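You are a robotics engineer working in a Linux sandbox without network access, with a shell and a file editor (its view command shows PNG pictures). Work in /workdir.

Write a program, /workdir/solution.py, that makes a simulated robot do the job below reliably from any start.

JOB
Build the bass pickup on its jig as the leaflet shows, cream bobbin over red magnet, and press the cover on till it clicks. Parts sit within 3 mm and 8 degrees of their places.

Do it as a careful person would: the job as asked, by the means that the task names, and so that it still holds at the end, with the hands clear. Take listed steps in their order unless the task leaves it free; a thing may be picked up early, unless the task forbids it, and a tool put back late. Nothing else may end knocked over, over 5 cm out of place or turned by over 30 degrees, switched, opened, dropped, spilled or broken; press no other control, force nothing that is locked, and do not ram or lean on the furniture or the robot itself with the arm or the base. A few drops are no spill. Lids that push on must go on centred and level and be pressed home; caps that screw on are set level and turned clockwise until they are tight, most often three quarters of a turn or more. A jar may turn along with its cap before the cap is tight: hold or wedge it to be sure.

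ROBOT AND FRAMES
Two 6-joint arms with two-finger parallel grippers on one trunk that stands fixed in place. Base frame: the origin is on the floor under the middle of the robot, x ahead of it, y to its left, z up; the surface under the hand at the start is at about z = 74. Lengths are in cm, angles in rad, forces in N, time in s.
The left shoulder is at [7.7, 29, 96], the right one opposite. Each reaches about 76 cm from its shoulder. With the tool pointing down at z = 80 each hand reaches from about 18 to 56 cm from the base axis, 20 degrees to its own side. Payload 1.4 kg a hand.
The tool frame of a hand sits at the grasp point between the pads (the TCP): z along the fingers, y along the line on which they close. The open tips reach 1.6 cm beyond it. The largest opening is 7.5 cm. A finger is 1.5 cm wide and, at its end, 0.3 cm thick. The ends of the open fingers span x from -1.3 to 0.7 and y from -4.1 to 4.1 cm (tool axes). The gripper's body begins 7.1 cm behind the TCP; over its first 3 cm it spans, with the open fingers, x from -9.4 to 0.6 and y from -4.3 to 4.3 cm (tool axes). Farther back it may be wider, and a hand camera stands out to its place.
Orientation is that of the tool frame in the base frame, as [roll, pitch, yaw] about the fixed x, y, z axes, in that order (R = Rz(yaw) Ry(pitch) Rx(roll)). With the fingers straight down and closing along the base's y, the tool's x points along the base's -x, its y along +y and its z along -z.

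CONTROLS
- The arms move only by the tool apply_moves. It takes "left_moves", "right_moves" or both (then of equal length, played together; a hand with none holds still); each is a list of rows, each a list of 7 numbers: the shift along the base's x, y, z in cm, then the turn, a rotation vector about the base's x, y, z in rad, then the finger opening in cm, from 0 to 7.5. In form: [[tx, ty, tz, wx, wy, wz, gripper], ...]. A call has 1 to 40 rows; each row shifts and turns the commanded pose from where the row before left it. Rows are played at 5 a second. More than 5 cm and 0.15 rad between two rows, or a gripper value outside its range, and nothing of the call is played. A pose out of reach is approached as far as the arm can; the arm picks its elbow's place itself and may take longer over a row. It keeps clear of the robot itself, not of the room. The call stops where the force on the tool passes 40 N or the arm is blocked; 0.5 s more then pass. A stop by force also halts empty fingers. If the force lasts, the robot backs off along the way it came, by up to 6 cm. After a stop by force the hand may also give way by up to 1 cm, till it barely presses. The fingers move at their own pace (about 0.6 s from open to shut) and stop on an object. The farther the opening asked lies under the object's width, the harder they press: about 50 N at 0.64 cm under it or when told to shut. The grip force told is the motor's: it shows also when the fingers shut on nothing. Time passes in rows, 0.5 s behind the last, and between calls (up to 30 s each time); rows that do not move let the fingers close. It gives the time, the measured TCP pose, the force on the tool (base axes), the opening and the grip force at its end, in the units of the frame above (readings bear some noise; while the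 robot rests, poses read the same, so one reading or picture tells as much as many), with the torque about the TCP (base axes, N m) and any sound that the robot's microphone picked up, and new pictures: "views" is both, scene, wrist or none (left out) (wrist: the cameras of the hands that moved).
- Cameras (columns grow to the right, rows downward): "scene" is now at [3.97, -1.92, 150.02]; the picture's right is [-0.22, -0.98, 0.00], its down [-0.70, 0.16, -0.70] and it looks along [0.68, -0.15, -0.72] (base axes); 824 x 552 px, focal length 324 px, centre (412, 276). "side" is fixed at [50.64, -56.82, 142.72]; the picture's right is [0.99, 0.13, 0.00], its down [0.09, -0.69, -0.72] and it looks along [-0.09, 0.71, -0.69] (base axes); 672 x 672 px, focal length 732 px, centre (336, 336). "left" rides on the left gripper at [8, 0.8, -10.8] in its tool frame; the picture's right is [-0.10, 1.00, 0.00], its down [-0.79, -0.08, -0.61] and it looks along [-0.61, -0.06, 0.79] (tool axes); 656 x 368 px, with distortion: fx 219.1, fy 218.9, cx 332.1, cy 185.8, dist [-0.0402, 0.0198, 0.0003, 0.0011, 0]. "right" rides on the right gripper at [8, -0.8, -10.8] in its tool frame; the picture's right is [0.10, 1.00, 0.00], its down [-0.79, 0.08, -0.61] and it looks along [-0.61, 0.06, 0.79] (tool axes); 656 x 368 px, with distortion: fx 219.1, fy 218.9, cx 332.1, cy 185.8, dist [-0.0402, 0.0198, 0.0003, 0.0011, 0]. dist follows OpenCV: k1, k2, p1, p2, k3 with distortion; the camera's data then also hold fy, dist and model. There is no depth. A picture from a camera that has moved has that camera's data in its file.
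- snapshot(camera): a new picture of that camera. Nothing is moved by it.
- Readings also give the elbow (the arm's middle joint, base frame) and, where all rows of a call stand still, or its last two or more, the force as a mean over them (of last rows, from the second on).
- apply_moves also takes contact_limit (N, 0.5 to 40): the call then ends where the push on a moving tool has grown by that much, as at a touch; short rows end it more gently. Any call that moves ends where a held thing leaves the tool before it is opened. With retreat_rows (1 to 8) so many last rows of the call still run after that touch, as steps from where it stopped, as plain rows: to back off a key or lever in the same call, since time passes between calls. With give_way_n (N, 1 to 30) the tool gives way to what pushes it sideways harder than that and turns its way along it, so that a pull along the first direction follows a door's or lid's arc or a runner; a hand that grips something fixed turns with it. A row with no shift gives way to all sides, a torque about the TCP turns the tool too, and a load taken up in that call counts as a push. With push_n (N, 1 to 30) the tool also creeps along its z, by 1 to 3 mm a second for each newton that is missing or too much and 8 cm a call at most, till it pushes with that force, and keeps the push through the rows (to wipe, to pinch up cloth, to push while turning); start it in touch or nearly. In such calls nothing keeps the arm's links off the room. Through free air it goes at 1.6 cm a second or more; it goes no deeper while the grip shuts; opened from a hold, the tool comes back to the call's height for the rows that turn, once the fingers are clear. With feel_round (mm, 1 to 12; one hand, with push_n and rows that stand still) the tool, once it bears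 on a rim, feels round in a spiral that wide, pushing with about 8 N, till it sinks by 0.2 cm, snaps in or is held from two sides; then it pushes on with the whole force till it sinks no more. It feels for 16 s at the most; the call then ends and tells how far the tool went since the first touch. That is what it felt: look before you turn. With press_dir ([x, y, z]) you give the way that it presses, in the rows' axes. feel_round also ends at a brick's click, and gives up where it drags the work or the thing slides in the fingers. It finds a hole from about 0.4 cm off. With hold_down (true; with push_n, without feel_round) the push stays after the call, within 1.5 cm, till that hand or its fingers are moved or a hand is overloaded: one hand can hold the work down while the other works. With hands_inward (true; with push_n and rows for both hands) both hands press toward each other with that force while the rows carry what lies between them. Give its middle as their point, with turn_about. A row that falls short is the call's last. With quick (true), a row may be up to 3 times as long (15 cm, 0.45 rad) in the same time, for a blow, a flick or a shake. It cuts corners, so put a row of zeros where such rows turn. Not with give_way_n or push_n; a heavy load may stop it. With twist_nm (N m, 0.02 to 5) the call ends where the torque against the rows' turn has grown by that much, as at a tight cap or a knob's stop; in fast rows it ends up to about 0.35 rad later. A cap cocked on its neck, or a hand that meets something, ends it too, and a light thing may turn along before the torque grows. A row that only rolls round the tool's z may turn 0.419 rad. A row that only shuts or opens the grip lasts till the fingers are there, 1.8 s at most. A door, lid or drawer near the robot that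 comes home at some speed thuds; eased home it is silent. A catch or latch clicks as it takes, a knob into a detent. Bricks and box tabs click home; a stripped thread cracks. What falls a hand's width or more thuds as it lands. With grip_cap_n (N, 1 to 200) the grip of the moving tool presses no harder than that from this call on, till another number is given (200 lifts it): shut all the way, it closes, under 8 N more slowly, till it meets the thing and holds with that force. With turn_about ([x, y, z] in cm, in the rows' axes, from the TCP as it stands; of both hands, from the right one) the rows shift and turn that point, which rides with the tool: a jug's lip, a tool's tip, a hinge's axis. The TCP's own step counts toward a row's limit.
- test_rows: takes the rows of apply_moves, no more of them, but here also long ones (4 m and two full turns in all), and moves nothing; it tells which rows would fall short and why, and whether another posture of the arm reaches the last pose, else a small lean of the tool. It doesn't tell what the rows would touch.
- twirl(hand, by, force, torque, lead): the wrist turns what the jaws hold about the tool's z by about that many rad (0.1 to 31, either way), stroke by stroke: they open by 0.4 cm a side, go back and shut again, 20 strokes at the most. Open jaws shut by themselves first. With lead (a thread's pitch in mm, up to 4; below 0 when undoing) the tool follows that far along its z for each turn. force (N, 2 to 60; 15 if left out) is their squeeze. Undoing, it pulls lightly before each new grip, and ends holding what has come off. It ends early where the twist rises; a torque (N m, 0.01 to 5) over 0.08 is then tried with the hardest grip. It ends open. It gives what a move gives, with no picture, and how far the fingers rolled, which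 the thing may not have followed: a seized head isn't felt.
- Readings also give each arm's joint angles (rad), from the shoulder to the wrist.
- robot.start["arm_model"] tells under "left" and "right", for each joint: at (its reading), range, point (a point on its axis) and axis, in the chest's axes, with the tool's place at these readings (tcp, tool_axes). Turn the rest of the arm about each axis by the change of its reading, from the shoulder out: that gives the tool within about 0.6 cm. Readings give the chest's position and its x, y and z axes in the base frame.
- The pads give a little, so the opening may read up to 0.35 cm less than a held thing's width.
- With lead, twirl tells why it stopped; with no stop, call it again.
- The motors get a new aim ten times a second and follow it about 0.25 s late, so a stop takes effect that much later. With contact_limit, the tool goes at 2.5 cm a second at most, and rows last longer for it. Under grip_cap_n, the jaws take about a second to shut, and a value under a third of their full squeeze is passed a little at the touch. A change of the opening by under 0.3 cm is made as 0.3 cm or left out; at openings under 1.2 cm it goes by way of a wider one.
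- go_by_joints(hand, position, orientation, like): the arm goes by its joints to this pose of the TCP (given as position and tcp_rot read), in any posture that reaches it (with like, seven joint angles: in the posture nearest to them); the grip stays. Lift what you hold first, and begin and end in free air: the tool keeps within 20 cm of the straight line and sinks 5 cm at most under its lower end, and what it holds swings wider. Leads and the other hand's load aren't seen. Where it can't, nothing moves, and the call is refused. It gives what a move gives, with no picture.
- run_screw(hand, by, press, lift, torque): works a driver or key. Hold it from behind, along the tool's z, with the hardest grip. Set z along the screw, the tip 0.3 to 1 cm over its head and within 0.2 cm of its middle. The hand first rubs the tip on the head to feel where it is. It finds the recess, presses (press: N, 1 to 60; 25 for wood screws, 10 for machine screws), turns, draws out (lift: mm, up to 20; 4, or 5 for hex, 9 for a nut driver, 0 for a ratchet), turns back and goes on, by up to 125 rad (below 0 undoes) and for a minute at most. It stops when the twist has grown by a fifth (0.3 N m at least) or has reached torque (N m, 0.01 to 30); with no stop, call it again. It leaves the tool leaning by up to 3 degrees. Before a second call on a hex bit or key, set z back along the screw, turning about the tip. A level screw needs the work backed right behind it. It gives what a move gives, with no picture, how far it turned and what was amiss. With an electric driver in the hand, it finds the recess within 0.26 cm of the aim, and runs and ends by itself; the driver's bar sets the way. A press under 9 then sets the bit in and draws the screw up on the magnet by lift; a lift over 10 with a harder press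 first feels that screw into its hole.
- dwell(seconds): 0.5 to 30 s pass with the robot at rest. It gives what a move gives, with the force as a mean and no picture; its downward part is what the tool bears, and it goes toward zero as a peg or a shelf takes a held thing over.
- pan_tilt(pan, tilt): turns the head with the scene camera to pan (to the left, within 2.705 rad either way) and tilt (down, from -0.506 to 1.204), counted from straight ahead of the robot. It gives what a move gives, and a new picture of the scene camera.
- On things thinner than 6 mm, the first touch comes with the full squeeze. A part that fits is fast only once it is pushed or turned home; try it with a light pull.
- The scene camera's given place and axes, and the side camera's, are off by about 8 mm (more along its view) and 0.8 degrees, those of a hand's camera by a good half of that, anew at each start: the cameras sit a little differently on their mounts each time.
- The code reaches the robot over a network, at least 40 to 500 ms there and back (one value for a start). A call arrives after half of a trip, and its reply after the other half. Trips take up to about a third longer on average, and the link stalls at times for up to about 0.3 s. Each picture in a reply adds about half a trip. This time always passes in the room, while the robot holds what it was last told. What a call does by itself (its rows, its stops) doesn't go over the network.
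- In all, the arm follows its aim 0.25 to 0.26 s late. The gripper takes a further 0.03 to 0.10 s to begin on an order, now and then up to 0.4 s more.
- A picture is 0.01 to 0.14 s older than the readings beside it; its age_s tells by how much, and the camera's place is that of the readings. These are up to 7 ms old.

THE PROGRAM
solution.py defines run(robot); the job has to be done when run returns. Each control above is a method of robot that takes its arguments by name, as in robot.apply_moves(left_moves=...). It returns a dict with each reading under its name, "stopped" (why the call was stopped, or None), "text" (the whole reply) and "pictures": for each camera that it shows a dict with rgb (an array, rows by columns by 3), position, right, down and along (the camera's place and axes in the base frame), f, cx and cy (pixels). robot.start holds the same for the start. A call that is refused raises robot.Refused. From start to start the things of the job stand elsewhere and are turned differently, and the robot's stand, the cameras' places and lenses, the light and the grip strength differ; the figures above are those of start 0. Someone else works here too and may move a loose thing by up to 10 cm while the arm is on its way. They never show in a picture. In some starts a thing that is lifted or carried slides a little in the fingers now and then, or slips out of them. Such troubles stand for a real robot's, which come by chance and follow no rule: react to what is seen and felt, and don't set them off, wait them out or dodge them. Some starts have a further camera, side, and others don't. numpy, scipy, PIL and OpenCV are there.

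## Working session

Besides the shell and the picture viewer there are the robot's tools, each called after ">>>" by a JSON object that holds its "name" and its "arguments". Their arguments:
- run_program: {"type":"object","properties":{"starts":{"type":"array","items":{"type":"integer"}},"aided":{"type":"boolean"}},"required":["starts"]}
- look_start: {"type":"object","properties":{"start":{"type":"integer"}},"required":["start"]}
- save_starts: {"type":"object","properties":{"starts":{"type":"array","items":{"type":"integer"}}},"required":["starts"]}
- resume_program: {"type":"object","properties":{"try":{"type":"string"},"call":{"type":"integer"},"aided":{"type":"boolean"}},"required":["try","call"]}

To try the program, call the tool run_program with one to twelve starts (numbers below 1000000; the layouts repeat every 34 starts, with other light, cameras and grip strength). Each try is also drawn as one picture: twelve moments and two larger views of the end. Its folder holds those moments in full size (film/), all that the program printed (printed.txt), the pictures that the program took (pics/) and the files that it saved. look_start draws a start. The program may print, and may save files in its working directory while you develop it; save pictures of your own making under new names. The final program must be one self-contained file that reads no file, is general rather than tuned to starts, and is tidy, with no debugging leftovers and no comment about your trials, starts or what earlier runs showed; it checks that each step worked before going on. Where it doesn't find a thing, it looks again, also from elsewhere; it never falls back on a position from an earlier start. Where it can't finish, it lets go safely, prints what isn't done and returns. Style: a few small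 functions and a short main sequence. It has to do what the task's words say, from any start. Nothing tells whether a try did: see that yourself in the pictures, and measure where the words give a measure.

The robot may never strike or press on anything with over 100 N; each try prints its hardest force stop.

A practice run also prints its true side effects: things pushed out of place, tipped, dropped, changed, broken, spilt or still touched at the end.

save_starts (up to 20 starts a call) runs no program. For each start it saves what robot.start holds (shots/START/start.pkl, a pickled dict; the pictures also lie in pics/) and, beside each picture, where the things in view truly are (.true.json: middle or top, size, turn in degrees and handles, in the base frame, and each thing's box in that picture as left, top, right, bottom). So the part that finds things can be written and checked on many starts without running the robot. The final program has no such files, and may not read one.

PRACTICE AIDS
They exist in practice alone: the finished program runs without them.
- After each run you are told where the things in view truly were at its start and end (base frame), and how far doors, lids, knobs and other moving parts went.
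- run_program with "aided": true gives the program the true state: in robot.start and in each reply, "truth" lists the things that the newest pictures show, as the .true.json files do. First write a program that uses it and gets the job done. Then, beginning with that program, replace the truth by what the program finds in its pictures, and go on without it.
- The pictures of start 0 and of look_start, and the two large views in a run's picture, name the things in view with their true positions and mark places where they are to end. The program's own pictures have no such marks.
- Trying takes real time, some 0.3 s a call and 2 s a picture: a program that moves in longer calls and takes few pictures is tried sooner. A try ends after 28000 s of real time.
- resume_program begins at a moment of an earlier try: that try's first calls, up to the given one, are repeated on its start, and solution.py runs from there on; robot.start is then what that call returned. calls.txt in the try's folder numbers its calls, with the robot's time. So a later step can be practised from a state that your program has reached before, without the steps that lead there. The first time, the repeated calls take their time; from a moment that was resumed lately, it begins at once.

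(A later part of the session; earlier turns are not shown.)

```bash
cd /workdir && wc -l src/*.py dev/hook.py && cat mk.sh && cat src/a_geom.py src/b_vision.py
```

```text
  191 src/a_geom.py
  216 src/b_vision.py
  178 src/c_arm.py
  195 src/d_job.py
  232 src/e_work.py
   91 dev/hook.py
 1103 total
#!/bin/sh
cd /workdir; cat src/*.py dev/hook.py "$@" > solution.py; python3 -m py_compile solution.py
"""Builds a bass pickup on its jig with two soft-jointed arms.

The parts are found by colour and measured by fitting their edges in the hand
cameras' pictures. Every grasp and every placing is checked, and tried again
where it has failed. Lengths are in cm; poses are 4 x 4 matrices.
"""
from collections import namedtuple
from itertools import product

import cv2
import numpy as np
from numpy.linalg import inv, norm
from scipy.spatial import ConvexHull
from scipy.spatial.transform import Rotation

TABLE = 74.0
UP = np.array([0.0, 0.0, 1.0])
RNG = np.random.default_rng(0)


# ---------------------------------------------------------------- geometry

def unit(v):
    return v / np.maximum(norm(v, axis=-1, keepdims=True), 1e-12)


def pose(place=(0, 0, 0), turn=(0, 0, 0)):
    """A pose from a place and a rotation matrix or vector."""
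    turn = np.array(turn, float)
    T = np.eye(4)
    T[:3, :3] = turn if turn.ndim == 2 else cv2.Rodrigues(turn)[0]
    T[:3, 3] = place
    return T


def spin(axis, degrees):
    return pose(turn=np.eye(3)[axis] * np.radians(degrees))


def level(x, y, z, yaw):
    return pose((x, y, z)) @ spin(2, yaw)


def heading(T):
    return np.degrees(np.arctan2(T[1, 0], T[0, 0]))


def apply(T, points):
    return np.asarray(points) @ T[:3, :3].T + T[:3, 3]


def nudge(T, step):
    """T shifted by step[:3] and turned by step[3:] about its own origin."""
    moved = pose(turn=step[3:]) @ T
    moved[:3, 3] = T[:3, 3] + step[:3]
    return moved


def gap(A, B):
    """The step that nudges A onto B."""
    turn = Rotation.from_matrix(B[:3, :3] @ A[:3, :3].T).as_rotvec()
    return np.r_[B[:3, 3] - A[:3, 3], turn]


def tilt(T):
    return np.degrees(np.arccos(np.clip(T[2, 2], -1, 1)))


def raised(T, height):
    return pose((0, 0, height)) @ T


def doubt(*sd):
    """A pose covariance from three deviations in cm and three in degrees."""
    return np.diag(np.r_[sd[:3], np.radians(sd[3:])] ** 2)


# ------------------------------------------------------------------ shapes
# An edge sample is a row: point, direction, the normals of the two faces that
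# meet there, and a radius where it stands for the side of a rod.

def line(a, b, count, face=UP, other=None, radius=0.0):
    a, b = np.array(a, float), np.array(b, float)
    along = np.linspace(0, 1, count + 2)[1:-1]
    rest = np.r_[unit(b - a), face, face if other is None else other, radius]
    return np.c_[a + np.outer(along, b - a), np.tile(rest, (count, 1))]


def arc(x, y, z, radius, count, start=0.0, span=360.0, foot=False):
    angle = np.radians(start + span * (np.arange(count) + 0.5) / count)
    out = np.c_[np.cos(angle), np.sin(angle), 0 * angle]
    face = out if foot else 0 * out + UP
    return np.c_[radius * out + (x, y, z), np.cross(UP, out), face, face, 0 * angle]


def outline(length, width, z, radius=0.0, y=0.0, foot=False, pitch=0.4):
    """The rim of a rounded rectangle: a top face, or the foot of its walls."""
    rows = []
    for k, (sx, sy) in enumerate([(1, 1), (-1, 1), (-1, -1), (1, -1)]):
        corner = np.array([sx * (length / 2 - radius), y + sy * (width / 2 - radius), z])
        out = spin(2, 90 * k)[:3, 0]
        run = (length if k % 2 else width) - 2 * radius
        end = corner + radius * out
        rows.append(line(end - run * np.cross(UP, out), end, round(run / pitch), out if foot else UP))
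        if radius:
            rows.append(arc(*corner, radius, round(5 * radius), 90 * k, 90, foot))
    return np.vstack(rows)


def rod(x, y, z0, z1, radius, count):
    return np.vstack([line((x, y, z0), (x, y, z1), count, radius=s * radius) for s in (1, -1)])


def carried(T, edges):
    return np.c_[apply(T, edges[:, :3]), (edges[:, 3:12].reshape(-1, 3) @ T[:3, :3].T).reshape(-1, 9), edges[:, 12]]


def block(length, width, z0, z1, x=0.0, y=0.0):
    return np.array(list(product((x - length / 2, x + length / 2), (y - width / 2, y + width / 2), (z0, z1))))


def bar_edges(size, counts):
    rows = []
    for axis, sa, sb in product(range(3), (1, -1), (1, -1)):
        along, a, b = np.roll(np.eye(3), -axis, 0)
        middle, half = (sa * a + sb * b) * size / 2, along * size / 2
        rows.append(line(middle - half, middle + half, counts[axis], sa * a, sb * b))
    return np.vstack(rows)


def frame_points(*size):
    return bar_edges(np.array(size), [2 + int(side / 0.4) for side in size])[:, :3]


def plate_edges():
    rows = []
    for sx, sy in product((1, -1), repeat=2):
        rim = np.array([(0, 2.5, 0), (4.66, 2.5, 0), (4.66, 0.81, 0), (5.5, 0.51, 0), (5.73, 0, 0)]) * (sx, sy, 1)
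        for a, b, count in zip(rim, rim[1:], (11, 5, 2, 1)):
            out = sx * sy * unit(np.cross(UP, b - a))
            rows += [line(a + 0.125 * UP, b + 0.125 * UP, count), line(a - 0.125 * UP, b - 0.125 * UP, count, out)]
        rows += [rod(3.9 * sx, 1.1 * sy, 0.2, 1.25, 0.15, 3), arc(5.2 * sx, 0, 0.125, 0.23, 4, 90 - 90 * sy, 180)]
    return np.vstack(rows)


def finger_edges(opening):
    rows = []
    for s in (1, -1):
        path = np.array([(-3.333, 0, -2.5), (-0.709, 0, 1.315), (0.706, 0, 1.315), (0.706, 0.234, 1.315),
                         (0.706, 0.708, -1.355), (0.706, 2.2, -4.916)])
        path[:, 1] = s * (path[:, 1] + opening / 2)
        rows += [line(a, b, n, (1, 0, 0)) for a, b, n in zip(path, path[1:], (16, 0, 1, 10, 16))]
    return np.vstack(rows)


def finger_hulls(opening):
    cuts = [(1.32, -0.71, 0.24), (-1.36, -2.55, 0.71), (-4.9, -4.6, 2.2), (-7.0, -6.0, 2.8)]
    return [np.array([(x, s * (opening / 2 + y), z) for z, back, thick in pair
                      for x, y in ((0.71, 0), (0.71, thick), (back, 0), (back, 0.2))])
            for s in (1, -1) for pair in (cuts[:2], cuts[1:])]


def finger_points(opening):
    return np.vstack([np.linspace(hull[i], hull[j], 12) for hull in finger_hulls(opening)
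                      for i, j in ((0, 4), (1, 5), (2, 6), (0, 2), (1, 3))])


POLE_X = 1.95 * np.array([-1.5, -0.5, 0.5, 1.5])
GRIPPER_BODY = block(10.1, 11.0, -11.0, -6.9, x=-4.35)
HAND_BULK = np.vstack([frame_points(10, width, height)[::2] - (4.4, 0, back)
                       for width, height, back in ((8.6, 3, 8.6), (11, 4, 12.1), (8, 13, 20.6))])
CAMERA_BULK = frame_points(4.2, 4.2, 2.3)[::2] - (0, 0, 1.15)
SIZES = dict(jig=(15, 9.6, 2.0), tray=(14, 7, 1.15), rest=(3.5, 2.0, 0.3), plate=(9.3, 5.0, 0.25), magnet=(7.2, 1.2, 0.6),
             bobbin=(8.6, 2.1, 1.2), cover=(9.15, 4.83, 2.1), pole=(0.95, 0.95, 1.8))
BOXES = dict(plate=[block(9.3, 5, -0.125, 0.125), block(8.1, 2.5, 0, 1.5)],
             rest=[block(0.95, 5.9, -0.15, 0.75, x=x) for x in (2.2, -2.2)],
             amplifier=[block(14.2, 32, 0, 5.8, x=-7.1), block(6, 28, 0, 11.8, x=-3.5), block(7, 29.4, 0, 17.5, x=-10.2)])
EDGES = dict(
    jig=[outline(15, 9.6, 1, 0.5, pitch=0.5)]
    + [e for s in (1, -1) for e in (outline(3.4, 1.29, 1, y=3.72 * s), arc(-6.6 * s, 3.6 * s, 1, 0.35, 8),
                                    rod(5.2 * s, 0, 1.1, 1.8, 0.195, 3))],
    tray=[outline(14, 7, 0.575, 0.4, pitch=0.5)],
    rest=[line((x, -2.9, 0.75), (x, 2.9, 0.75), 14) for x in (2.68, 1.72, -1.72, -2.68)]
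    + [line((-1.7, y, 0.15), (1.7, y, 0.15), 8) for y in (1, -1)],
    plate=[plate_edges()],
    magnet=[bar_edges(np.array([7.16, 1.165, 0.57]), (14, 8, 3))],
    bobbin=[outline(8.6, 2.11, 0.6, 0.85)] + [arc(x, 0, 0.6, 0.485, 12) for x in POLE_X]
    + [arc(x, 0, 0.6, 0.17, 6) for x in (3.9, -3.9)],
    cover=[outline(9.15, 4.83, 1.05, 0.77), outline(9.15, 4.83, -1.05, 0.77, foot=True)]
    + [arc(x, y, 1.05, 0.527, 10) for x, y in product(POLE_X, (1.1, -1.1))],
    pole=[rod(0, 0, -0.85, 0.85, 0.475, 8), arc(0, 0, 0.9, 0.44, 14), arc(0, 0, -0.87, 0.46, 14, foot=True)])


# ------------------------------------------------------------------ vision

# Colour against the bench's wood: brightness, red over green, green over blue.
COLOURS = dict(jig=(0.5, -0.24, -0.13), tray=(0.0, -0.6, -0.7), rest=(0.2, -0.3, -0.02), plate=(-0.05, -0.12, 0.41),
               red=(-0.35, 0.72, -0.33), blue=(-0.2, -0.6, -0.92), cream=(0.68, -0.35, -0.38),
               black=(-0.55, -0.24, -0.4), cover=(-0.8, -0.28, -0.41), amplifier=(-0.55, 0.36, -0.36))
HUES = dict(red=((0, 1, -0.8), 0.5), blue=((0, -0.5, -1), 0.85))  # the plane that parts a magnet's colour from the rest
TINT = np.array([[1 / 3, 1, 0], [1 / 3, -1, 1], [1 / 3, 0, -1]])
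CELL = 0.2
FAINT = 0.33  # the least share of a thing's edges that must show in a picture
Fit = namedtuple("Fit", "match seen pose cov")  # match: the share of the seen samples that lie on picture edges


class Thing:
    """Something on the bench. While a hand holds it, its pose is in that hand's frame."""

    def __init__(self, name, kind):
        self.name, self.kind, self.size = name, kind, np.array(SIZES[kind], float)
        self.edges, self.hull = np.vstack(EDGES[kind]), block(*self.size[:2], -self.size[2] / 2, self.size[2] / 2)
        self.boxes = BOXES.get(kind, [self.hull])
        self.pose, self.holder, self.match = np.eye(4), None, 0.0
        self.base, self.offset, self.fixed = None, None, False

    def seats(self):
        """Its place in the pickup, either way round."""
        return [self.base.pose @ self.offset @ spin(2, turn) for turn in (0, 180)]


class View:
    """One picture with its lens, and the camera's pose as the robot reads it."""

    def __init__(self, shot):
        self.focal = np.array([shot["f"], shot.get("fy", shot["f"])])
        self.centre = np.array([shot["cx"], shot["cy"]])
        self.lens = np.array(shot.get("dist", [0] * 5), float)
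        axes = np.array([shot["right"], shot["down"], shot["along"]]).T
        self.pose = pose(shot["position"], Rotation.from_matrix(axes).as_matrix())
        self.image = cv2.GaussianBlur(np.asarray(shot["rgb"], np.float32), (0, 0), 0.6)
        self.used = False
        every = np.log(self.image[::3, ::3].reshape(-1, 3) + 8) @ TINT
        wood = (abs(every[:, 1] - 0.43) < 0.17) & (abs(every[:, 2] - 0.58) < 0.27) & (every[:, 0] > 4.2)
        self.wood = np.median(every[wood], 0) if wood.sum() > 200 else (4.85, 0.42, 0.58)

    def project(self, points):
        x, y = (points[:, :2] / np.maximum(points[:, 2:], 0.5)).T
        k1, k2, p1, p2 = self.lens[:4]
        r = np.minimum(x * x + y * y, 5)
        k = 1 + k1 * r + k2 * r * r
        bent = np.c_[x * k + 2 * p1 * x * y + p2 * (r + 2 * x * x), y * k + 2 * p2 * x * y + p1 * (r + 2 * y * y)]
        return bent * self.focal + self.centre

    def inside(self, pixels):
        return ((pixels > 3) & (pixels < np.array(self.image.shape[1::-1]) - 4)).all(-1)

    def sample(self, pixels):
        return cv2.remap(self.image, pixels.astype(np.float32), None, cv2.INTER_CUBIC, borderMode=cv2.BORDER_REPLICATE)

    def tints(self, pixels):
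        """Colours at these pixels, relative to the wood in the picture."""
        return np.log(np.maximum(self.sample(pixels), 0) + 8) @ TINT - self.wood


def hidden(points, hull):
    """Which of these points, in the camera's frame, lie behind the convex hull."""
    planes = ConvexHull(hull).equations
    rate = points @ planes[:, :3].T
    depth = -planes[:, 3] / np.where(abs(rate) < 1e-9, 1e-9, rate)
    enter, leave = np.where(rate < 0, depth, -9).max(1), np.where(rate >= 0, depth, 9).min(1)
    return (enter < leave) & (enter < 0.99) & (leave > 0)


def likeness(tints, name):
    colour = np.array(COLOURS[name])
    leeway = np.r_[0.25 if colour[0] > 0.4 else 0.45, np.full(2, 0.06 + 0.22 * norm(colour[1:]))]
    return np.exp(-0.5 * (((tints - colour) / leeway) ** 2).sum(-1))


def colour_map(view, camera, name, middle, reach, hulls=()):
    """A level grid about middle, and how much each of its cells has the named colour."""
    ticks = np.arange(-reach, reach, CELL)
    grid = np.stack(np.meshgrid(ticks, ticks, [0], indexing="ij"), -1)[:, :, 0] + middle
    points = apply(inv(camera), grid.reshape(-1, 3))
    pixels = view.project(points)
    seen = view.inside(pixels) & (points[:, 2] > 2)
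    for hull in hulls:
        seen[seen] = ~hidden(points[seen], hull)
    alike = likeness(view.tints(pixels.reshape(len(ticks), -1, 2)), name)
    return grid, np.where(seen.reshape(alike.shape), np.minimum(2 * alike, 1), 0.3).astype(np.float32)


def find(view, camera, thing, middle, reach, hulls=()):
    """The best level pose of a thing by colour and outline, near middle, and its score."""
    rise = 0 if thing.kind in ("magnet", "cover") else thing.size[2] / 2
    grid, alike = colour_map(view, camera, thing.name, middle + rise * UP, reach + 6, hulls)
    away = norm(grid[..., :2] - middle[:2], axis=-1)
    handicap = np.where(away > reach, 9, 0.1 * away / reach)
    half = int(thing.size[0] / 2 / CELL) + 12
    u, v = np.mgrid[-half:half + 1, -half:half + 1] * CELL
    best = (-9, None)
    for yaw in np.arange(0, 180, 3):
        c, s = np.cos(np.radians(yaw)), np.sin(np.radians(yaw))
        beyond = np.maximum(abs(c * u + s * v) - thing.size[0] / 2, abs(c * v - s * u) - thing.size[1] / 2)
        core = np.clip(0.5 - beyond / CELL, 0, 1)
        ring = np.clip(0.5 - (beyond - 0.9) / CELL, 0, 1) - core
        score = cv2.filter2D(alike, -1, core / core.sum() - ring / ring.sum()) - handicap
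        at = np.unravel_index(score.argmax(), score.shape)
        if score[at] > best[0]:
            best = (score[at], level(*grid[at][:2], middle[2], yaw))
    return best[1], best[0]


def trace(view, edges, T):
    """Camera points, pixels and picture normals of edge samples, and which face the camera."""
    points, along = apply(T, edges[:, :3]), edges[:, 3:6] @ T[:3, :3].T
    points = points + edges[:, 12:] * unit(np.cross(along, points))
    pixels = view.project(points)
    run = view.project(points + 0.01 * along) - pixels
    sight = unit(points) @ T[:3, :3]
    facing = np.minimum((edges[:, 6:9] * sight).sum(1), (edges[:, 9:12] * sight).sum(1)) < -0.12
    facing = np.where(edges[:, 12] != 0, norm(np.cross(edges[:, 3:6], sight), axis=1) > 0.4, facing)
    return points, pixels, unit(np.c_[run[:, 1], -run[:, 0]]), facing & (points[:, 2] > 2) & view.inside(pixels)


def silhouette(edges, T):
    """Those of a bar's edges that bound it as seen from the camera."""
    sight = unit(apply(T, edges[:, :3])) @ T[:3, :3]
    bounding = ((edges[:, 6:9] * sight).sum(1) < 0) != ((edges[:, 9:12] * sight).sum(1) < 0)
    return np.c_[edges[:, :6], -sight, -sight, edges[:, 12]][bounding]


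def edge_peaks(view, pixels, normals, radius, hue):
    """The four strongest picture edges along each normal, as offsets in pixels and weights; with a hue, those that bound it."""
    steps = np.arange(-radius - 1.5, radius + 1.6, 0.5)
    path = pixels[:, None] + steps[None, :, None] * normals[:, None]
    side = 0.8 * np.c_[-normals[:, 1], normals[:, 0]][:, None]
    one, two = view.sample(path + side), view.sample(path - side)
    slope = norm((one + two)[:, 2:] - (one + two)[:, :-2], axis=2) / 2
    strength = np.maximum(slope - 0.5 * norm(one - two, axis=2)[:, 1:-1], 0)[:, 1:-1]
    a, b, c = slope[:, :-2], slope[:, 1:-1], slope[:, 2:]
    weight = ((b > a) & (b >= c)) * strength ** 1.5 / (strength ** 1.5 + 40)
    if hue:
        own = [np.clip((view.tints(path[:, 2:-2] + s * normals[:, None]) @ hue[0] - hue[1]) / 0.2 + 0.5, 0, 1) for s in (2, -2)]
        weight = np.sqrt(weight) * abs(own[0] - own[1])
    offset = steps[2:-2] + 0.25 * np.clip((a - c) / np.minimum(a - 2 * b + c, -1e-6), -1, 1)
    top = np.argsort(-weight, 1)[:, :4]
    return np.take_along_axis(offset, top, 1), np.take_along_axis(weight, top, 1)


def align(slopes, offsets, weights, prior, home, starts, widths):
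    """From many starts, the step that lays most samples on picture edges."""
    steps = starts
    for width in widths:
        near = weights * np.exp(-0.5 * ((offsets - (steps @ slopes.T)[..., None]) / width) ** 2)
        share = near / (near.sum(2, keepdims=True) + 0.25) / (width + 0.15) ** 2
        info = (slopes.T * share.sum(2)[:, None]) @ slopes + prior
        steps = np.linalg.solve(info, ((share * offsets).sum(2) @ slopes + prior @ home)[..., None])[..., 0]
    match = (weights * np.exp(-0.5 * ((offsets - (steps @ slopes.T)[..., None]) / 0.7) ** 2)).max(2)
    best = (match.sum(1) - 0.25 * (((steps - home) @ prior) * (steps - home)).sum(1)).argmax()
    return steps[best], inv(info[best]), match[best]


def linearise(view, edges, place, T):
    """Pixels and normals of the seen edge samples, and how the pixels move with the pose."""
    _, pixels, normals, seen = trace(view, edges, place(T))
    moves = np.stack([trace(view, edges, place(nudge(T, d)))[1] - pixels for d in 1e-5 * np.eye(6)], -1) / 1e-5
    return pixels[seen], normals[seen], moves[seen], edges[seen]


def fit(shots, start, cov, guess=None, hue=None):
    """Move a pose within its covariance till the edges fit the pictures.

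    A shot is a view, the edges that it may show, and the function that takes the pose to the edges' pose
    before the camera. A guess is a rough value of that for the first shot.
    """
    x, spread = np.zeros(6), cov + 1e-9 * np.eye(6)
    prior = inv(spread)
    for _ in range(0 if guess is None else 3):
        pixels, _, moves, edges = linearise(*shots[0], nudge(start, x))
        A, b = moves.reshape(-1, 6), (trace(shots[0][0], edges, guess)[1] - pixels).ravel()
        trust = 0.25 / max(len(edges), 1)
        spread = inv(trust * A.T @ A + prior)
        x = x + spread @ (trust * A.T @ b - prior @ x)
    for scale, tries, widths in ((1, 80, (3, 3, 2, 2, 1.4, 1, 0.8)), (0.35, 30, (1.5, 1.2, 1, 0.8, 0.7)),
                                 (0, 1, (0.9, 0.7, 0.6, 0.5)), (0, 1, (0.6, 0.5, 0.5))):
        starts = scale * RNG.standard_normal((tries, 6)) @ np.linalg.cholesky(spread).T
        starts[0] = 0
        clues = []
        for shot in shots:
            pixels, normals, moves, _ = linearise(*shot, nudge(start, x))
            if len(pixels) < 8:
                return Fit(0.0, 0, start, cov)
            slopes = np.einsum("ni,nid->nd", normals, moves)
            clues.append((slopes, *edge_peaks(shot[0], pixels, normals, np.clip(2.5 * (starts @ slopes.T).std(), 3, 16), hue)))
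        step, result, match = align(*map(np.vstack, zip(*clues)), prior, -x, starts, widths)
        x = x + step
    return Fit(match.mean(), len(match), nudge(start, x), result)


def visible(thing, T, hulls):
    """The edges of a thing, at pose T before the camera, that the hulls do not hide."""
    edges = silhouette(thing.edges, T) if thing.name in HUES else thing.edges
    return edges[~np.any([hidden(apply(T, edges[:, :3]), hull) for hull in hulls], 0)]


def measure(thing, sights, *options):
    """Find the thing's pose. An option is a pose, its covariance, and by how much its match must beat the others'."""
    fits = [fit([(view, visible(thing, frame @ T, hulls), frame.__matmul__) for view, frame, hulls in sights],
                T, cov, hue=HUES.get(thing.name)) for T, cov, _ in options]
    most = max(found.seen for found in fits) + 1
    best = fits[np.argmax([found.match * np.sqrt(found.seen / most) - option[2] for found, option in zip(fits, options)])]
    thing.match = best.match
    if best.match > FAINT:
        thing.pose = best.pose
    return best.match > FAINT
```

```bash
cd /workdir && cat src/c_arm.py dev/hook.py
```

```text
# -------------------------------------------------------------------- arms

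JOINTS = [0, 1, 3, 4, 5, 6]
FRICTION = np.array([4.5, 18, 16, 16, 8, 8]) * 1e-3  # how far each joint trails its command
BACKLASH = np.array([2.5, 1.6, 1.2, 2.0, 4.5, 2.0]) * 1e-3
MOST_SAG = np.array([8, 35, 50, 50, 15, 8]) * 1e-3
STIFFNESS = np.array([80, 80, 80, 10, 10, 10.0])  # N m per rad
CORNER = np.array([0.55, 0, 1.63])  # the fingertips' corner on the camera's side


class Mishap(Exception):
    """A step did not go as planned."""


def attitude(yaw, lean):
    """Fingers down, the camera behind them as seen along yaw, the tips leant away from it."""
    return spin(2, yaw) @ spin(1, 180 - lean)


class Hand:
    """An arm whose pose is the true one, as far as its camera has shown the readings' errors."""

    def __init__(self, robot, side):
        self.robot, self.side, self.sign = robot, side, 1 if side == "left" else -1
        model, chest = robot.start["arm_model"][side], np.array(robot.start["chest position"])
        self.q = self.zero = np.array(model["at"])[JOINTS]
        self.ends = (np.array(model["range"])[JOINTS] + np.outer([0.02, 0.02, 0.2, 0.02, 0.02, 0.02], (1, -1))).T
        self.limits = self.ends + np.outer((1, -1), [0.08, 0.08, 0.08, 0.05, 0.08, 0.03])
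        self.points, self.axes = np.array(model["point"])[JOINTS] + chest, unit(np.array(model["axis"])[JOINTS])
        self.tool = pose(model["tcp"] + chest, Rotation.from_matrix(np.array(model["tool_axes"]).T).as_matrix())
        self.bias = np.zeros(9)  # six joint offsets and a shift of the base
        self.bias_cov = np.diag([0.025, 0.006, 0.008, 0.035, 0.03, 0.04, 1.5, 1.3, 0.3]) ** 2
        self.sag, self.grip = np.zeros(6), 7.5
        self.read(robot.start)
        self.command = self.q
        self.eye = inv(self.reading) @ self.view.pose

    def chain(self, q):
        """The tool's pose at these joint angles, and its Jacobian."""
        T, points, axes = np.eye(4), [], []
        for point, axis, angle in zip(self.points, self.axes, q - self.zero):
            points.append(apply(T, point))
            axes.append(T[:3, :3] @ axis)
            turn = cv2.Rodrigues(axis * angle)[0]
            T = T @ pose(point - turn @ point, turn)
        T = T @ self.tool
        return T, np.c_[np.cross(axes, T[:3, 3] - points), axes].T

    def solve(self, target, q, limits=(-9, 9)):
        """Joint angles as near to the target as the limits allow, and the miss that is left."""
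        scale = np.array([1, 1, 1, 12, 12, 12])
        for _ in range(25):
            T, J = self.chain(q)
            miss, J = gap(T, target) * scale, J * scale[:, None]
            if norm(miss) < 1e-3:
                break
            pull = J.T @ miss
            J = J * ~((q <= limits[0]) & (pull < 0) | (q >= limits[1]) & (pull > 0))
            step = np.linalg.solve(J.T @ J + np.eye(6), J.T @ miss)
            q = np.clip(q + step / max(1, abs(step).max() / 0.4), *limits)
        return q, norm(miss)

    def joints(self, target, q=None, margin=0.0):
        """The joint readings at which the tool truly is at the target, and the miss."""
        q = np.array([0, 0.9, 1.1, 0.8, 1.57, 0]) if q is None else q
        q, miss = self.solve(pose(-self.bias[6:]) @ target, q + self.bias[:6],
                             self.limits + self.bias[:6] + np.outer((1, -1), margin))
        return q - self.bias[:6], miss

    def reaches(self, target, margin):
        return self.joints(target, margin=margin)[1] < 0.03 and self.joints(raised(target, 2.5))[1] < 0.3

    def at(self, q):
        return pose(self.bias[6:]) @ self.chain(q + self.bias[:6])[0]

    def sees(self, thing):
        """From the frame in which the thing's pose is given to the camera's."""
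        return inv(self.eye if thing.holder is self else self.pose @ self.eye)

    def bulk(self):
        return np.vstack([HAND_BULK, apply(self.eye, CAMERA_BULK)])

    def hulls(self):
        return [apply(inv(self.eye), hull) for hull in finger_hulls(self.opening) + [GRIPPER_BODY]]

    def read(self, reply):
        self.reply, self.opening = reply, reply[self.side + "_opening"]
        shots = reply.get("pictures") or {}
        self.view = View(shots[self.side]) if self.side in shots else None
        turn = Rotation.from_euler("xyz", reply[self.side + "_tcp_rot"]).as_matrix()
        self.reading = pose(reply[self.side + "_position"], turn)
        self.q = self.solve(self.reading, np.array(reply[self.side + "_joint angles"])[JOINTS])[0]
        self.predict()

    def predict(self):
        T, J = self.chain(self.q + self.bias[:6])
        self.pose, self.slopes = pose(self.bias[6:]) @ T, np.c_[J, np.eye(6)[:, :3]]
        self.cov = self.slopes @ self.bias_cov @ self.slopes.T

    def loosen(self, factor):
        self.bias_cov = self.bias_cov + np.diag(factor * np.r_[BACKLASH, 0.03, 0.03, 0.03]) ** 2
        self.predict()

    def learn(self, seen, cov):
        """Take in a measured pose of the tool."""
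        gain = self.bias_cov @ self.slopes.T @ inv(self.cov)
        self.bias_cov = self.bias_cov - gain @ (self.cov - cov) @ gain.T
        for _ in range(2):
            self.bias = self.bias + gain @ gap(self.pose, seen)
            self.predict()

    def play(self, path, grip=None, look=False, **options):
        """Command these joint angles, one set a row."""
        self.grip = self.grip if grip is None else float(np.clip(grip, 0, 7.5))
        rows, before, path = [], self.chain(self.command)[0], np.clip(path, *self.ends)
        for q in path:
            after = self.chain(q)[0]
            step = gap(before, after)
            count = int(max(norm(step[:3]) / 4.8, norm(step[3:]) / 0.145)) + 1
            rows += [[*map(float, step / count), self.grip]] * count
            before = after
        while rows:
            batch, rows = rows[:40], rows[40:]
            if look and not rows:
                options["views"] = "wrist"
            self.read(self.robot.apply_moves(**{self.side + "_moves": batch}, **options))
            if self.reply["stopped"] or "out of reach" in self.reply["text"]:
                self.command = self.q
                raise Mishap(self.reply["stopped"] or "out of reach")
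        self.command = path[-1]

    def hold(self, rows=1, **options):
        self.play([self.command] * rows, **options)

    def restate(self):
        """In free air, give the robot the commanded pose afresh, as the rows only tell its changes."""
        T = self.chain(self.command)[0]
        self.read(self.robot.go_by_joints(hand=self.side, position=T[:3, 3].tolist(), like=self.reply[self.side + "_joint angles"],
                                          orientation=Rotation.from_matrix(T[:3, :3]).as_euler("xyz").tolist()))

    def route(self, corners):
        """Rows of joint angles through these ones."""
        path = []
        for q, goal in zip(corners, corners[1:]):
            step = gap(self.at(q), self.at(goal))
            count = int(max(norm(step[:3]) / 3, norm(step[3:]) / 0.13, abs(goal - q).max() / 0.15)) + 1
            path += list(np.linspace(q, goal, count + 1)[1:])

    def rise(self, height, **options):
        """Straight up from where the tool is, all joints starting together."""
        back = self.joints(raised(self.pose, height), self.q)[0] - self.q
        start = self.q + self.sag + np.clip(back / abs(back).max() * 5, -1, 1) * FRICTION
        self.play([start + back * k for k in (0, 0.08, 0.2, 0.4, 0.7, 1, 1)], **options)

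    def strain(self, force):
        """How far the joint commands must lead for the tool to push down with this force."""
        return -force * self.chain(self.q)[1][2] / 100 / STIFFNESS

    def settle(self, target, force=0.0, lift=1.2, **options):
        """Ease down onto the target, always the same way, so that the joints' friction repeats."""
        q = self.joints(target, self.q)[0]
        back = self.joints(raised(target, lift), q)[0] - q
        way = np.where((back < 0) & np.isin(range(6), (1, 2, 3)), -1, 1)
        aim, back = q + self.sag - way * FRICTION, back + 0.008 * way
        path = [aim + back + 2 * way * FRICTION] * 3 + [aim + back * 0.6 ** k for k in range(7)]
        self.play(path + [aim + self.strain(force) * k for k in ((0, 0.3, 0.6, 1, 1) if force else (0, 0))], **options)
        if not force:
            self.sag = np.clip(self.sag + 0.8 * np.clip(q - self.q, -0.03, 0.03), -MOST_SAG, MOST_SAG)

    def ease(self, target, within, **options):
        """Settle on the target in free air till the tool is that near to it."""
        for _ in range(4):
            self.settle(target, **options)
            if norm(gap(target, self.pose)[:3] * (0.5, 0.5, 1)) < within:
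                break


# ---- development hooks
import pickle, time, sys, copy, builtins
np.set_printoptions(precision=2, suppress=True, linewidth=200)
TRACE = open("trace.txt", "w", buffering=1)
DEG = np.array([1, 1, 1, 57.3, 57.3, 57.3])
CALLS = [0, 0.0]
NPIC = dict(left=0, right=0, scene=0)
def say(*a): builtins.print(f"[{CALLS[0]} {CALLS[1]:.0f}s]", *a, file=TRACE)
def print(*a): say("PRINT", *a); builtins.print(*a)
class Spy:
    def __init__(s, r): s.r = r; s.start = r.start; s.Refused = r.Refused; s.truth = {}
    def __getattr__(s, n):
        def f(**k):
            o = getattr(s.r, n)(**k); CALLS[0] += 1; CALLS[1] = o.get("time", CALLS[1])
            odd = [l for l in o["text"].split("\n") if "reach" in l or not l.startswith(("time:", "left", "right", "chest", "head pan", "stops so far"))]
            if o["stopped"] or odd: say("  !", n, o["stopped"], " | ".join(odd)[:400])
            for c in o.get("pictures") or {}: NPIC[c] = NPIC.get(c, 0) + 1
            if "truth" in o and o.get("pictures"): pickle.dump((CALLS[0], o["truth"]), open("truth.pkl", "ab"))
            return o
        return f
def off(part):
    T = part.holder.pose @ part.pose if part.holder else part.pose
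    return gap(max(part.seats(), key=lambda S: S[:3, 0] @ T[:3, 0]), T) * DEG
def snap(b, hand):
    return dict(eye=hand.eye, opening=hand.opening, bias=hand.bias, bias_cov=hand.bias_cov, q=hand.q, sag=hand.sag,
                things=[(t.name, t.kind, t.pose, t.holder and t.holder.side, t.fixed) for t in b.things])
_fit, LAST = fit, []
def fit(*a, **k): r = _fit(*a, **k); LAST.append(r); return r
_orient, NOTE = Bench.orient, [""]
def orient(b, hand, guess=None):
    before, h0 = snap(b, hand), hand.pose; LAST.clear()
    r = _orient(b, hand, guess)
    NOTE[0] = f"[{' '.join(f'{f.match:.2f}/{f.seen}' for f in LAST)} dh {norm(gap(h0, hand.pose)[:3]):.2f}]"
    pickle.dump(dict(call=CALLS[0], side=hand.side, pic=NPIC[hand.side], thing=0, before=before, after=snap(b, hand)), open("fits.pkl", "ab"))
    if guess is not None: say("  cal", hand.side, NOTE[0], hand.bias[:6] * 1e3, hand.bias[6:])
    return r
_sight, CUR = Bench.sight, [None, None]
def sight(b, hand, thing): CUR[:] = b, hand; return _sight(b, hand, thing)
_measure = measure
def measure(thing, sights, *options):
    b, hand = CUR
    before, p0 = snap(b, hand), thing.pose; LAST.clear()
    r = _measure(thing, sights, *options)
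    pickle.dump(dict(call=CALLS[0], side=hand.side, pic=NPIC[hand.side], thing=b.things.index(thing), before=before, after=snap(b, hand), n=len(sights)), open("fits.pkl", "ab"))
    if (thing.fixed or thing.kind == "rest") and r: return r
    near = thing.base is not None and thing.base.fixed and norm(off(thing)[:2]) < 1 and not thing.holder
    d = gap(p0, thing.pose) * DEG
    M = [f.match for f in LAST]
    say(f"  {hand.side[0]} {thing.name}{'*' if thing.holder else ''} {thing.match:.2f}#{M.index(thing.match)}{f'({M[0]:.2f})' if M.index(thing.match) else ''} {NOTE[0]} d {norm(d[:3]):.2f}/{norm(d[3:]):.1f}",
        f"OFF{off(thing).round(2)}" if near else "" if thing.holder else f"at{thing.pose[:3, 3]} {heading(thing.pose):.0f} {tilt(thing.pose):.0f}")
    NOTE[0] = ""
    return r
_misfit = misfit
def misfit(part):
    r = _misfit(part)
    if part.holder: H = part.holder; say(f"  LAND {NOTE[0]} {off(part).round(2)} h {r[1]:.2f} F{H.reply[H.side + '_wrist_force'][2]}"); NOTE[0] = ""
    return r
_release = release
def release(hand, part, by):
    p0 = hand.pose; R = []; pl = hand.play
    def play(*a, **k): pl(*a, **k); R.append(gap(p0, hand.pose)[:3])
    hand.play = play
    try: _release(hand, part, by)
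    finally: del hand.play
    say("  release", *R, "sag", (hand.sag * 1e3).round())
Bench.sight, Bench.orient = sight, orient
def traced(name, show=lambda r, *a: r):
    f = globals()[name]
    def g(*a, **k):
        try: r = f(*a, **k)
        except Mishap as e: say(name, "MISHAP", e); raise
        say(name, next((x.name for x in a if isinstance(x, Thing)), ""), show(r, *a))
        return r
    globals()[name] = g
def showplan(r, b, part, *a):
    H, g = r
    if H is None: return None
    T = part.pose @ g
    return f"{H.side} tilt {180 - tilt(T):.0f} yaw {np.degrees(np.arctan2(-T[0, 1], T[1, 1])):.0f} at {apply(g, CORNER)} q {np.degrees(H.joints(T)[0]).round()}"
traced("plan", showplan)
traced("pick", lambda H, b, part: f"open {H.opening} corner {apply(inv(part.pose), CORNER)}")
for n in "put_aside press install".split(): traced(n)
_run = run
def run(robot):
    t0 = time.process_time()
    try: _run(Spy(robot))
    except Exception:
        import traceback; say(traceback.format_exc()); raise
    finally: say("END cpu", round(time.process_time() - t0), "pics", NPIC)
```

```bash
cd /workdir && cat src/d_job.py
```

```text
# ------------------------------------------------------------------- bench

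AHEAD = np.array([46, 3, TABLE])
EASY = np.array([0.05, 0.05, 0.5, 0.15, 0.05, 0.05])  # how far the joints keep from their limits for fine work


def distance(points, T, corners):
    """How far the nearest point stays outside the box with these corners at pose T."""
    local = apply(inv(T), points)
    return np.maximum(corners.min(0) - local, local - corners.max(0)).max(1).min()


def upright(part):
    """The roll that brings the part's z nearest to up, and its size in the rolled axes."""
    roll = max((spin(0, angle) for angle in (0, 90, 180, 270)), key=lambda turn: (part.pose @ turn)[2, 2])
    return roll, abs(roll[:3, :3].T @ part.size)


class Bench:
    """What is known of the things on the bench."""

    def __init__(self, robot):
        self.robot = robot
        self.hands = Hand(robot, "left"), Hand(robot, "right")
        self.jig, self.tray, self.rest = (Thing(name, name) for name in ("jig", "tray", "rest"))
        self.parts, self.amplifier = [], []
        plate = self.add("plate", "plate", self.jig, 0, 0, 1.125)
        self.add("red", "magnet", plate, 0, 1.1, 0.425)
        self.add("blue", "magnet", plate, 0, -1.1, 0.425)
        cream = self.add("cream", "bobbin", plate, 0, 1.1, 1.325)
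        black = self.add("black", "bobbin", plate, 0, -1.1, 1.325)
        self.poles = [self.add("pole", "pole", bobbin, x, 0, 0.3, -65) for bobbin in (black, cream) for x in POLE_X[::-1]]
        self.add("cover", "cover", plate, 0, 0, 1.175)
        self.things = [self.jig, self.tray, self.rest] + self.parts
        self.jig.fixed = True

    def add(self, name, kind, base, x, y, z, yaw=0):
        part = Thing(name, kind)
        part.base, part.offset = base, level(x, y, z, yaw)
        self.parts.append(part)
        return part

    def room(self, points, without=None):
        """How far these points stay from the table and all that stands on it."""
        boxes = [(t.pose, box) for t in self.things if not t.holder and t is not without for box in t.boxes]
        return min(points[:, 2].min() - TABLE, *(distance(points, *box) for box in boxes + self.amplifier))

    def admits(self, hand, tool, part=None, room=0.4, margin=0 * EASY):
        """Whether the hand can be at this pose, clear of all but the part."""
        return self.room(apply(tool, hand.bulk()), part) > room and hand.reaches(tool, margin)

    def travel(self, hand, target, **options):
        """Go to the target by the lowest way that is clear."""
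        start, (goal, miss) = hand.command - hand.sag, hand.joints(target)
        if miss > 1.5:
            raise Mishap("the place is out of reach")
        loads = [apply(t.pose, frame_points(*t.size)) for t in self.parts if t.holder is hand]
        points = np.vstack([hand.bulk(), finger_points(hand.opening), *loads])
        ways, low = [], min(hand.pose[2, 3], target[2, 3])
        for height in low + np.array([0, 1.5, 3, 5, 8, 12, 17, 22]):
            tops = [hand.joints(raised(hand.at(q), max(height - hand.at(q)[2, 3], 0)), q)[0] for q in (start, goal)]
            clear = min(self.room(apply(hand.at(q), points)) for q in np.linspace(*tops, 30))
            ways.append((clear, hand.route([start, *tops] + [goal] * 4)))
            if clear > min(1.2 + 0.06 * norm(gap(hand.pose, target)[:3]), 3):
                break
        hand.play(max(ways, key=lambda way: way[0])[1] + hand.sag, **options)

    def park(self, *hands):
        """Out of the head camera's way, and high over everything."""
        for hand in hands:
            rest = pose((24, 34 * hand.sign, 102)) @ attitude(0, 0)
            if norm(hand.pose[:3, 3] - rest[:3, 3]) > 4:
                self.travel(hand, rest)
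                hand.restate()

    def call(self, hand):
        """Make way for this hand."""
        self.park(*(other for other in self.hands if other is not hand))

    def overview(self, pan=0.0, tilt=1.0):
        self.park(*self.hands)
        return View(self.robot.pan_tilt(pan=pan, tilt=tilt)["pictures"]["scene"])

    def find_fixtures(self, view):
        """The jig with its red side, the tray with its poles, the magnets' rest and the amplifier."""
        hulls = []
        for thing in self.jig, self.tray, self.rest:
            thing.pose, thing.match = find(view, view.pose, thing, AHEAD + thing.size[2] / 2 * UP, 28, hulls)
            hulls.append(apply(inv(view.pose) @ thing.pose, 1.15 * thing.hull))
        labels = apply(inv(view.pose) @ self.jig.pose, [(x, y, 1) for y in (3.7, -3.7) for x in np.linspace(-1.5, 1.5, 9)])
        redness = view.tints(view.project(labels).reshape(2, -1, 2))[..., 1].mean(1)
        self.jig.pose = self.jig.pose @ spin(2, 180 * (redness[1] > redness[0]))
        sockets = apply(self.tray.pose, list(product((5.4, 1.8, -1.8, -5.4), (1.9, -1.9), [0.925])))
        for pole, socket in zip(self.poles, sorted(sockets, key=lambda p: 2 * p[0] + p[1])):
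            pole.pose = level(*socket, heading(self.jig.pose @ pole.offset))
        grid, alike = colour_map(view, view.pose, "amplifier", AHEAD + 5 * UP, 45)
        red = cv2.morphologyEx(np.uint8((alike > 0.6) & (grid[..., 0] < 66)), cv2.MORPH_OPEN, np.ones((4, 4)))
        _, blobs, stats, _ = cv2.connectedComponentsWithStats(red)
        if len(stats) > 1 and stats[1:, 4].max() * CELL ** 2 > 20:
            chassis = grid[blobs == 1 + stats[1:, 4].argmax()]
            end = chassis[abs(chassis[:, 1]).argmin(), 1]
            self.amplifier = [(pose((chassis[:, 0].max(), end + np.copysign(16, end), TABLE)), box) for box in BOXES["amplifier"]]

    def find_parts(self, view):
        hulls = [apply(inv(view.pose) @ t.pose, 1.1 * t.hull) for t in self.things if t.fixed and t.kind not in ("jig", "plate")]
        for part in self.parts:
            if not part.fixed and part.kind != "pole":
                rise = dict(plate=1.2, magnet=0.3).get(part.kind, 0) + part.size[2] / 2
                part.pose, part.match = find(view, view.pose, part, AHEAD + rise * UP, 28, hulls)

    def hulls(self, hand, without):
        """The hulls of the hand and of all things but one, in the hand camera's frame."""
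        return hand.hulls() + [apply(hand.sees(t) @ t.pose, t.hull) for t in self.things if t is not without and t.holder in (None, hand)]

    def orient(self, hand, guess=None):
        """Correct the hand's pose by the things that stand fast, in its newest picture."""
        hand.view.used = True
        edges = np.vstack([carried(t.pose, visible(t, hand.sees(t) @ t.pose, self.hulls(hand, t)))
                           for t in self.things if t.fixed and t.kind != "magnet"])
        usual = hand.bias_cov
        for slack, enough in ((1, 25), (5, 60)):
            hand.loosen(slack)
            found = fit([(hand.view, edges, lambda T: inv(T @ hand.eye))], hand.pose, hand.cov, guess)
            if found.match > 0.45 and found.seen >= enough:
                hand.learn(found.pose, found.cov)
                return True
        hand.bias_cov = usual
        hand.loosen(1)
        return False

    def sight(self, hand, thing):
        """The hand's view, the way from the thing's frame of reference to the camera's, and what may hide the thing."""
        if hand.view is None:
            hand.hold(look=True)
        if not hand.view.used:
            self.orient(hand)
        return hand.view, hand.sees(thing), self.hulls(hand, thing)

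    def look(self, hand, thing, cov):
        return measure(thing, [self.sight(hand, thing)], (thing.pose, cov, 0))

    def search(self, hand, thing, reach):
        """The thing's level pose by its colour in the hand's newest picture, or None."""
        guess, score = find(hand.view, hand.pose @ hand.eye, thing, thing.pose[:3, 3], reach, hand.hulls())
        return guess @ spin(2, 180 * (guess[:3, 0] @ thing.pose[:3, 0] < 0)) if score > 0.25 else None

    def look_down(self, hand, thing, aside=0):
        """A sight of the thing from above, or from that much farther toward the hand's other side."""
        away = thing.pose[:3, 3] - hand.points[1]
        above = level(*thing.pose[:3, 3], np.degrees(np.arctan2(away[1], away[0])))
        views = [above @ pose((-back, -aside * hand.sign, 8 + back / 2)) @ attitude(0, 12 + 2 * back) for back in range(12)]
        self.travel(hand, next((T for T in views if self.admits(hand, T, room=2, margin=EASY)), views[-1]), grip=7.5)
        return self.sight(hand, thing)

    def spot(self, part):
        """Measure a part that may have been moved, and may lie at any height or, a magnet, on its edge."""
        hand = min(self.hands, key=lambda h: norm(part.pose[:3, 3] - h.points[1] * (1, 0.5, 1)) + 6 * (h.pose[2, 3] > 98))
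        self.call(hand)
        sights = [self.look_down(hand, part)]
        guess, camera = self.search(hand, part, 11), (hand.pose @ hand.eye)[:3, 3]
        if guess is None:
            raise Mishap("it is not where it was seen")
        part.pose = guess
        if part.kind == "magnet":
            sights.append(self.look_down(hand, part, 10))
            self.look(hand, self.rest, doubt(0.4, 0.4, 0, 0, 0, 3))
        floors = TABLE, TABLE + 1, TABLE + 2, part.seats()[0][2, 3] - part.size[2] / 2 + 0.2
        lies = [pose((guess[:3, 3] - camera) * (floor + part.size[2 - edge] / 2 - guess[2, 3]) / (guess[2, 3] - camera[2])) @ guess @ spin(0, 90 * edge)
                for floor in floors for edge in range(1 + (part.kind == "magnet"))]
        if not measure(part, sights, *[(T, doubt(0.4, 0.4, 0.3, 7, 7, 4), 0) for T in lies]):
            raise Mishap("it is not where it was seen")
        roll = upright(part)[0]
        if tilt(part.pose @ roll) < 5:
            measure(part, sights, (level(*part.pose[:3, 3], heading(part.pose)) @ inv(roll), doubt(0.2, 0.2, 0.2, 0.2, 0.2, 2), 0))
        return hand

    def calibrate(self, hand):
        """Find how the camera sits on the hand from the fingers, and the hand's errors from the jig."""
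        self.call(hand)
        seen = 0
        for k, (yaw, lean) in enumerate([(-10, 15), (40, 10), (-70, 25)]):
            self.travel(hand, pose(self.jig.pose[:3, 3] + (-7, 7 * hand.sign, 12)) @ attitude(yaw * hand.sign, lean), look=True)
            if k == 0:
                hand.eye = fit([(hand.view, finger_edges(hand.opening), inv)], hand.eye, doubt(0.4, 0.4, 0.55, 0.4, 0.4, 0.4)).pose
            guess = self.search(hand, self.jig, 8)
            seen += guess is not None and self.orient(hand, inv(hand.pose @ hand.eye) @ guess @ inv(self.jig.pose))
        return seen

    def measure_tray(self, hand):
        before = self.tray.pose
        self.tray.fixed = self.look(hand, self.tray, doubt(0.5, 0.5, 0, 0, 0, 3))
        for pole in self.poles:
            pole.pose = self.tray.pose @ inv(before) @ pole.pose
```

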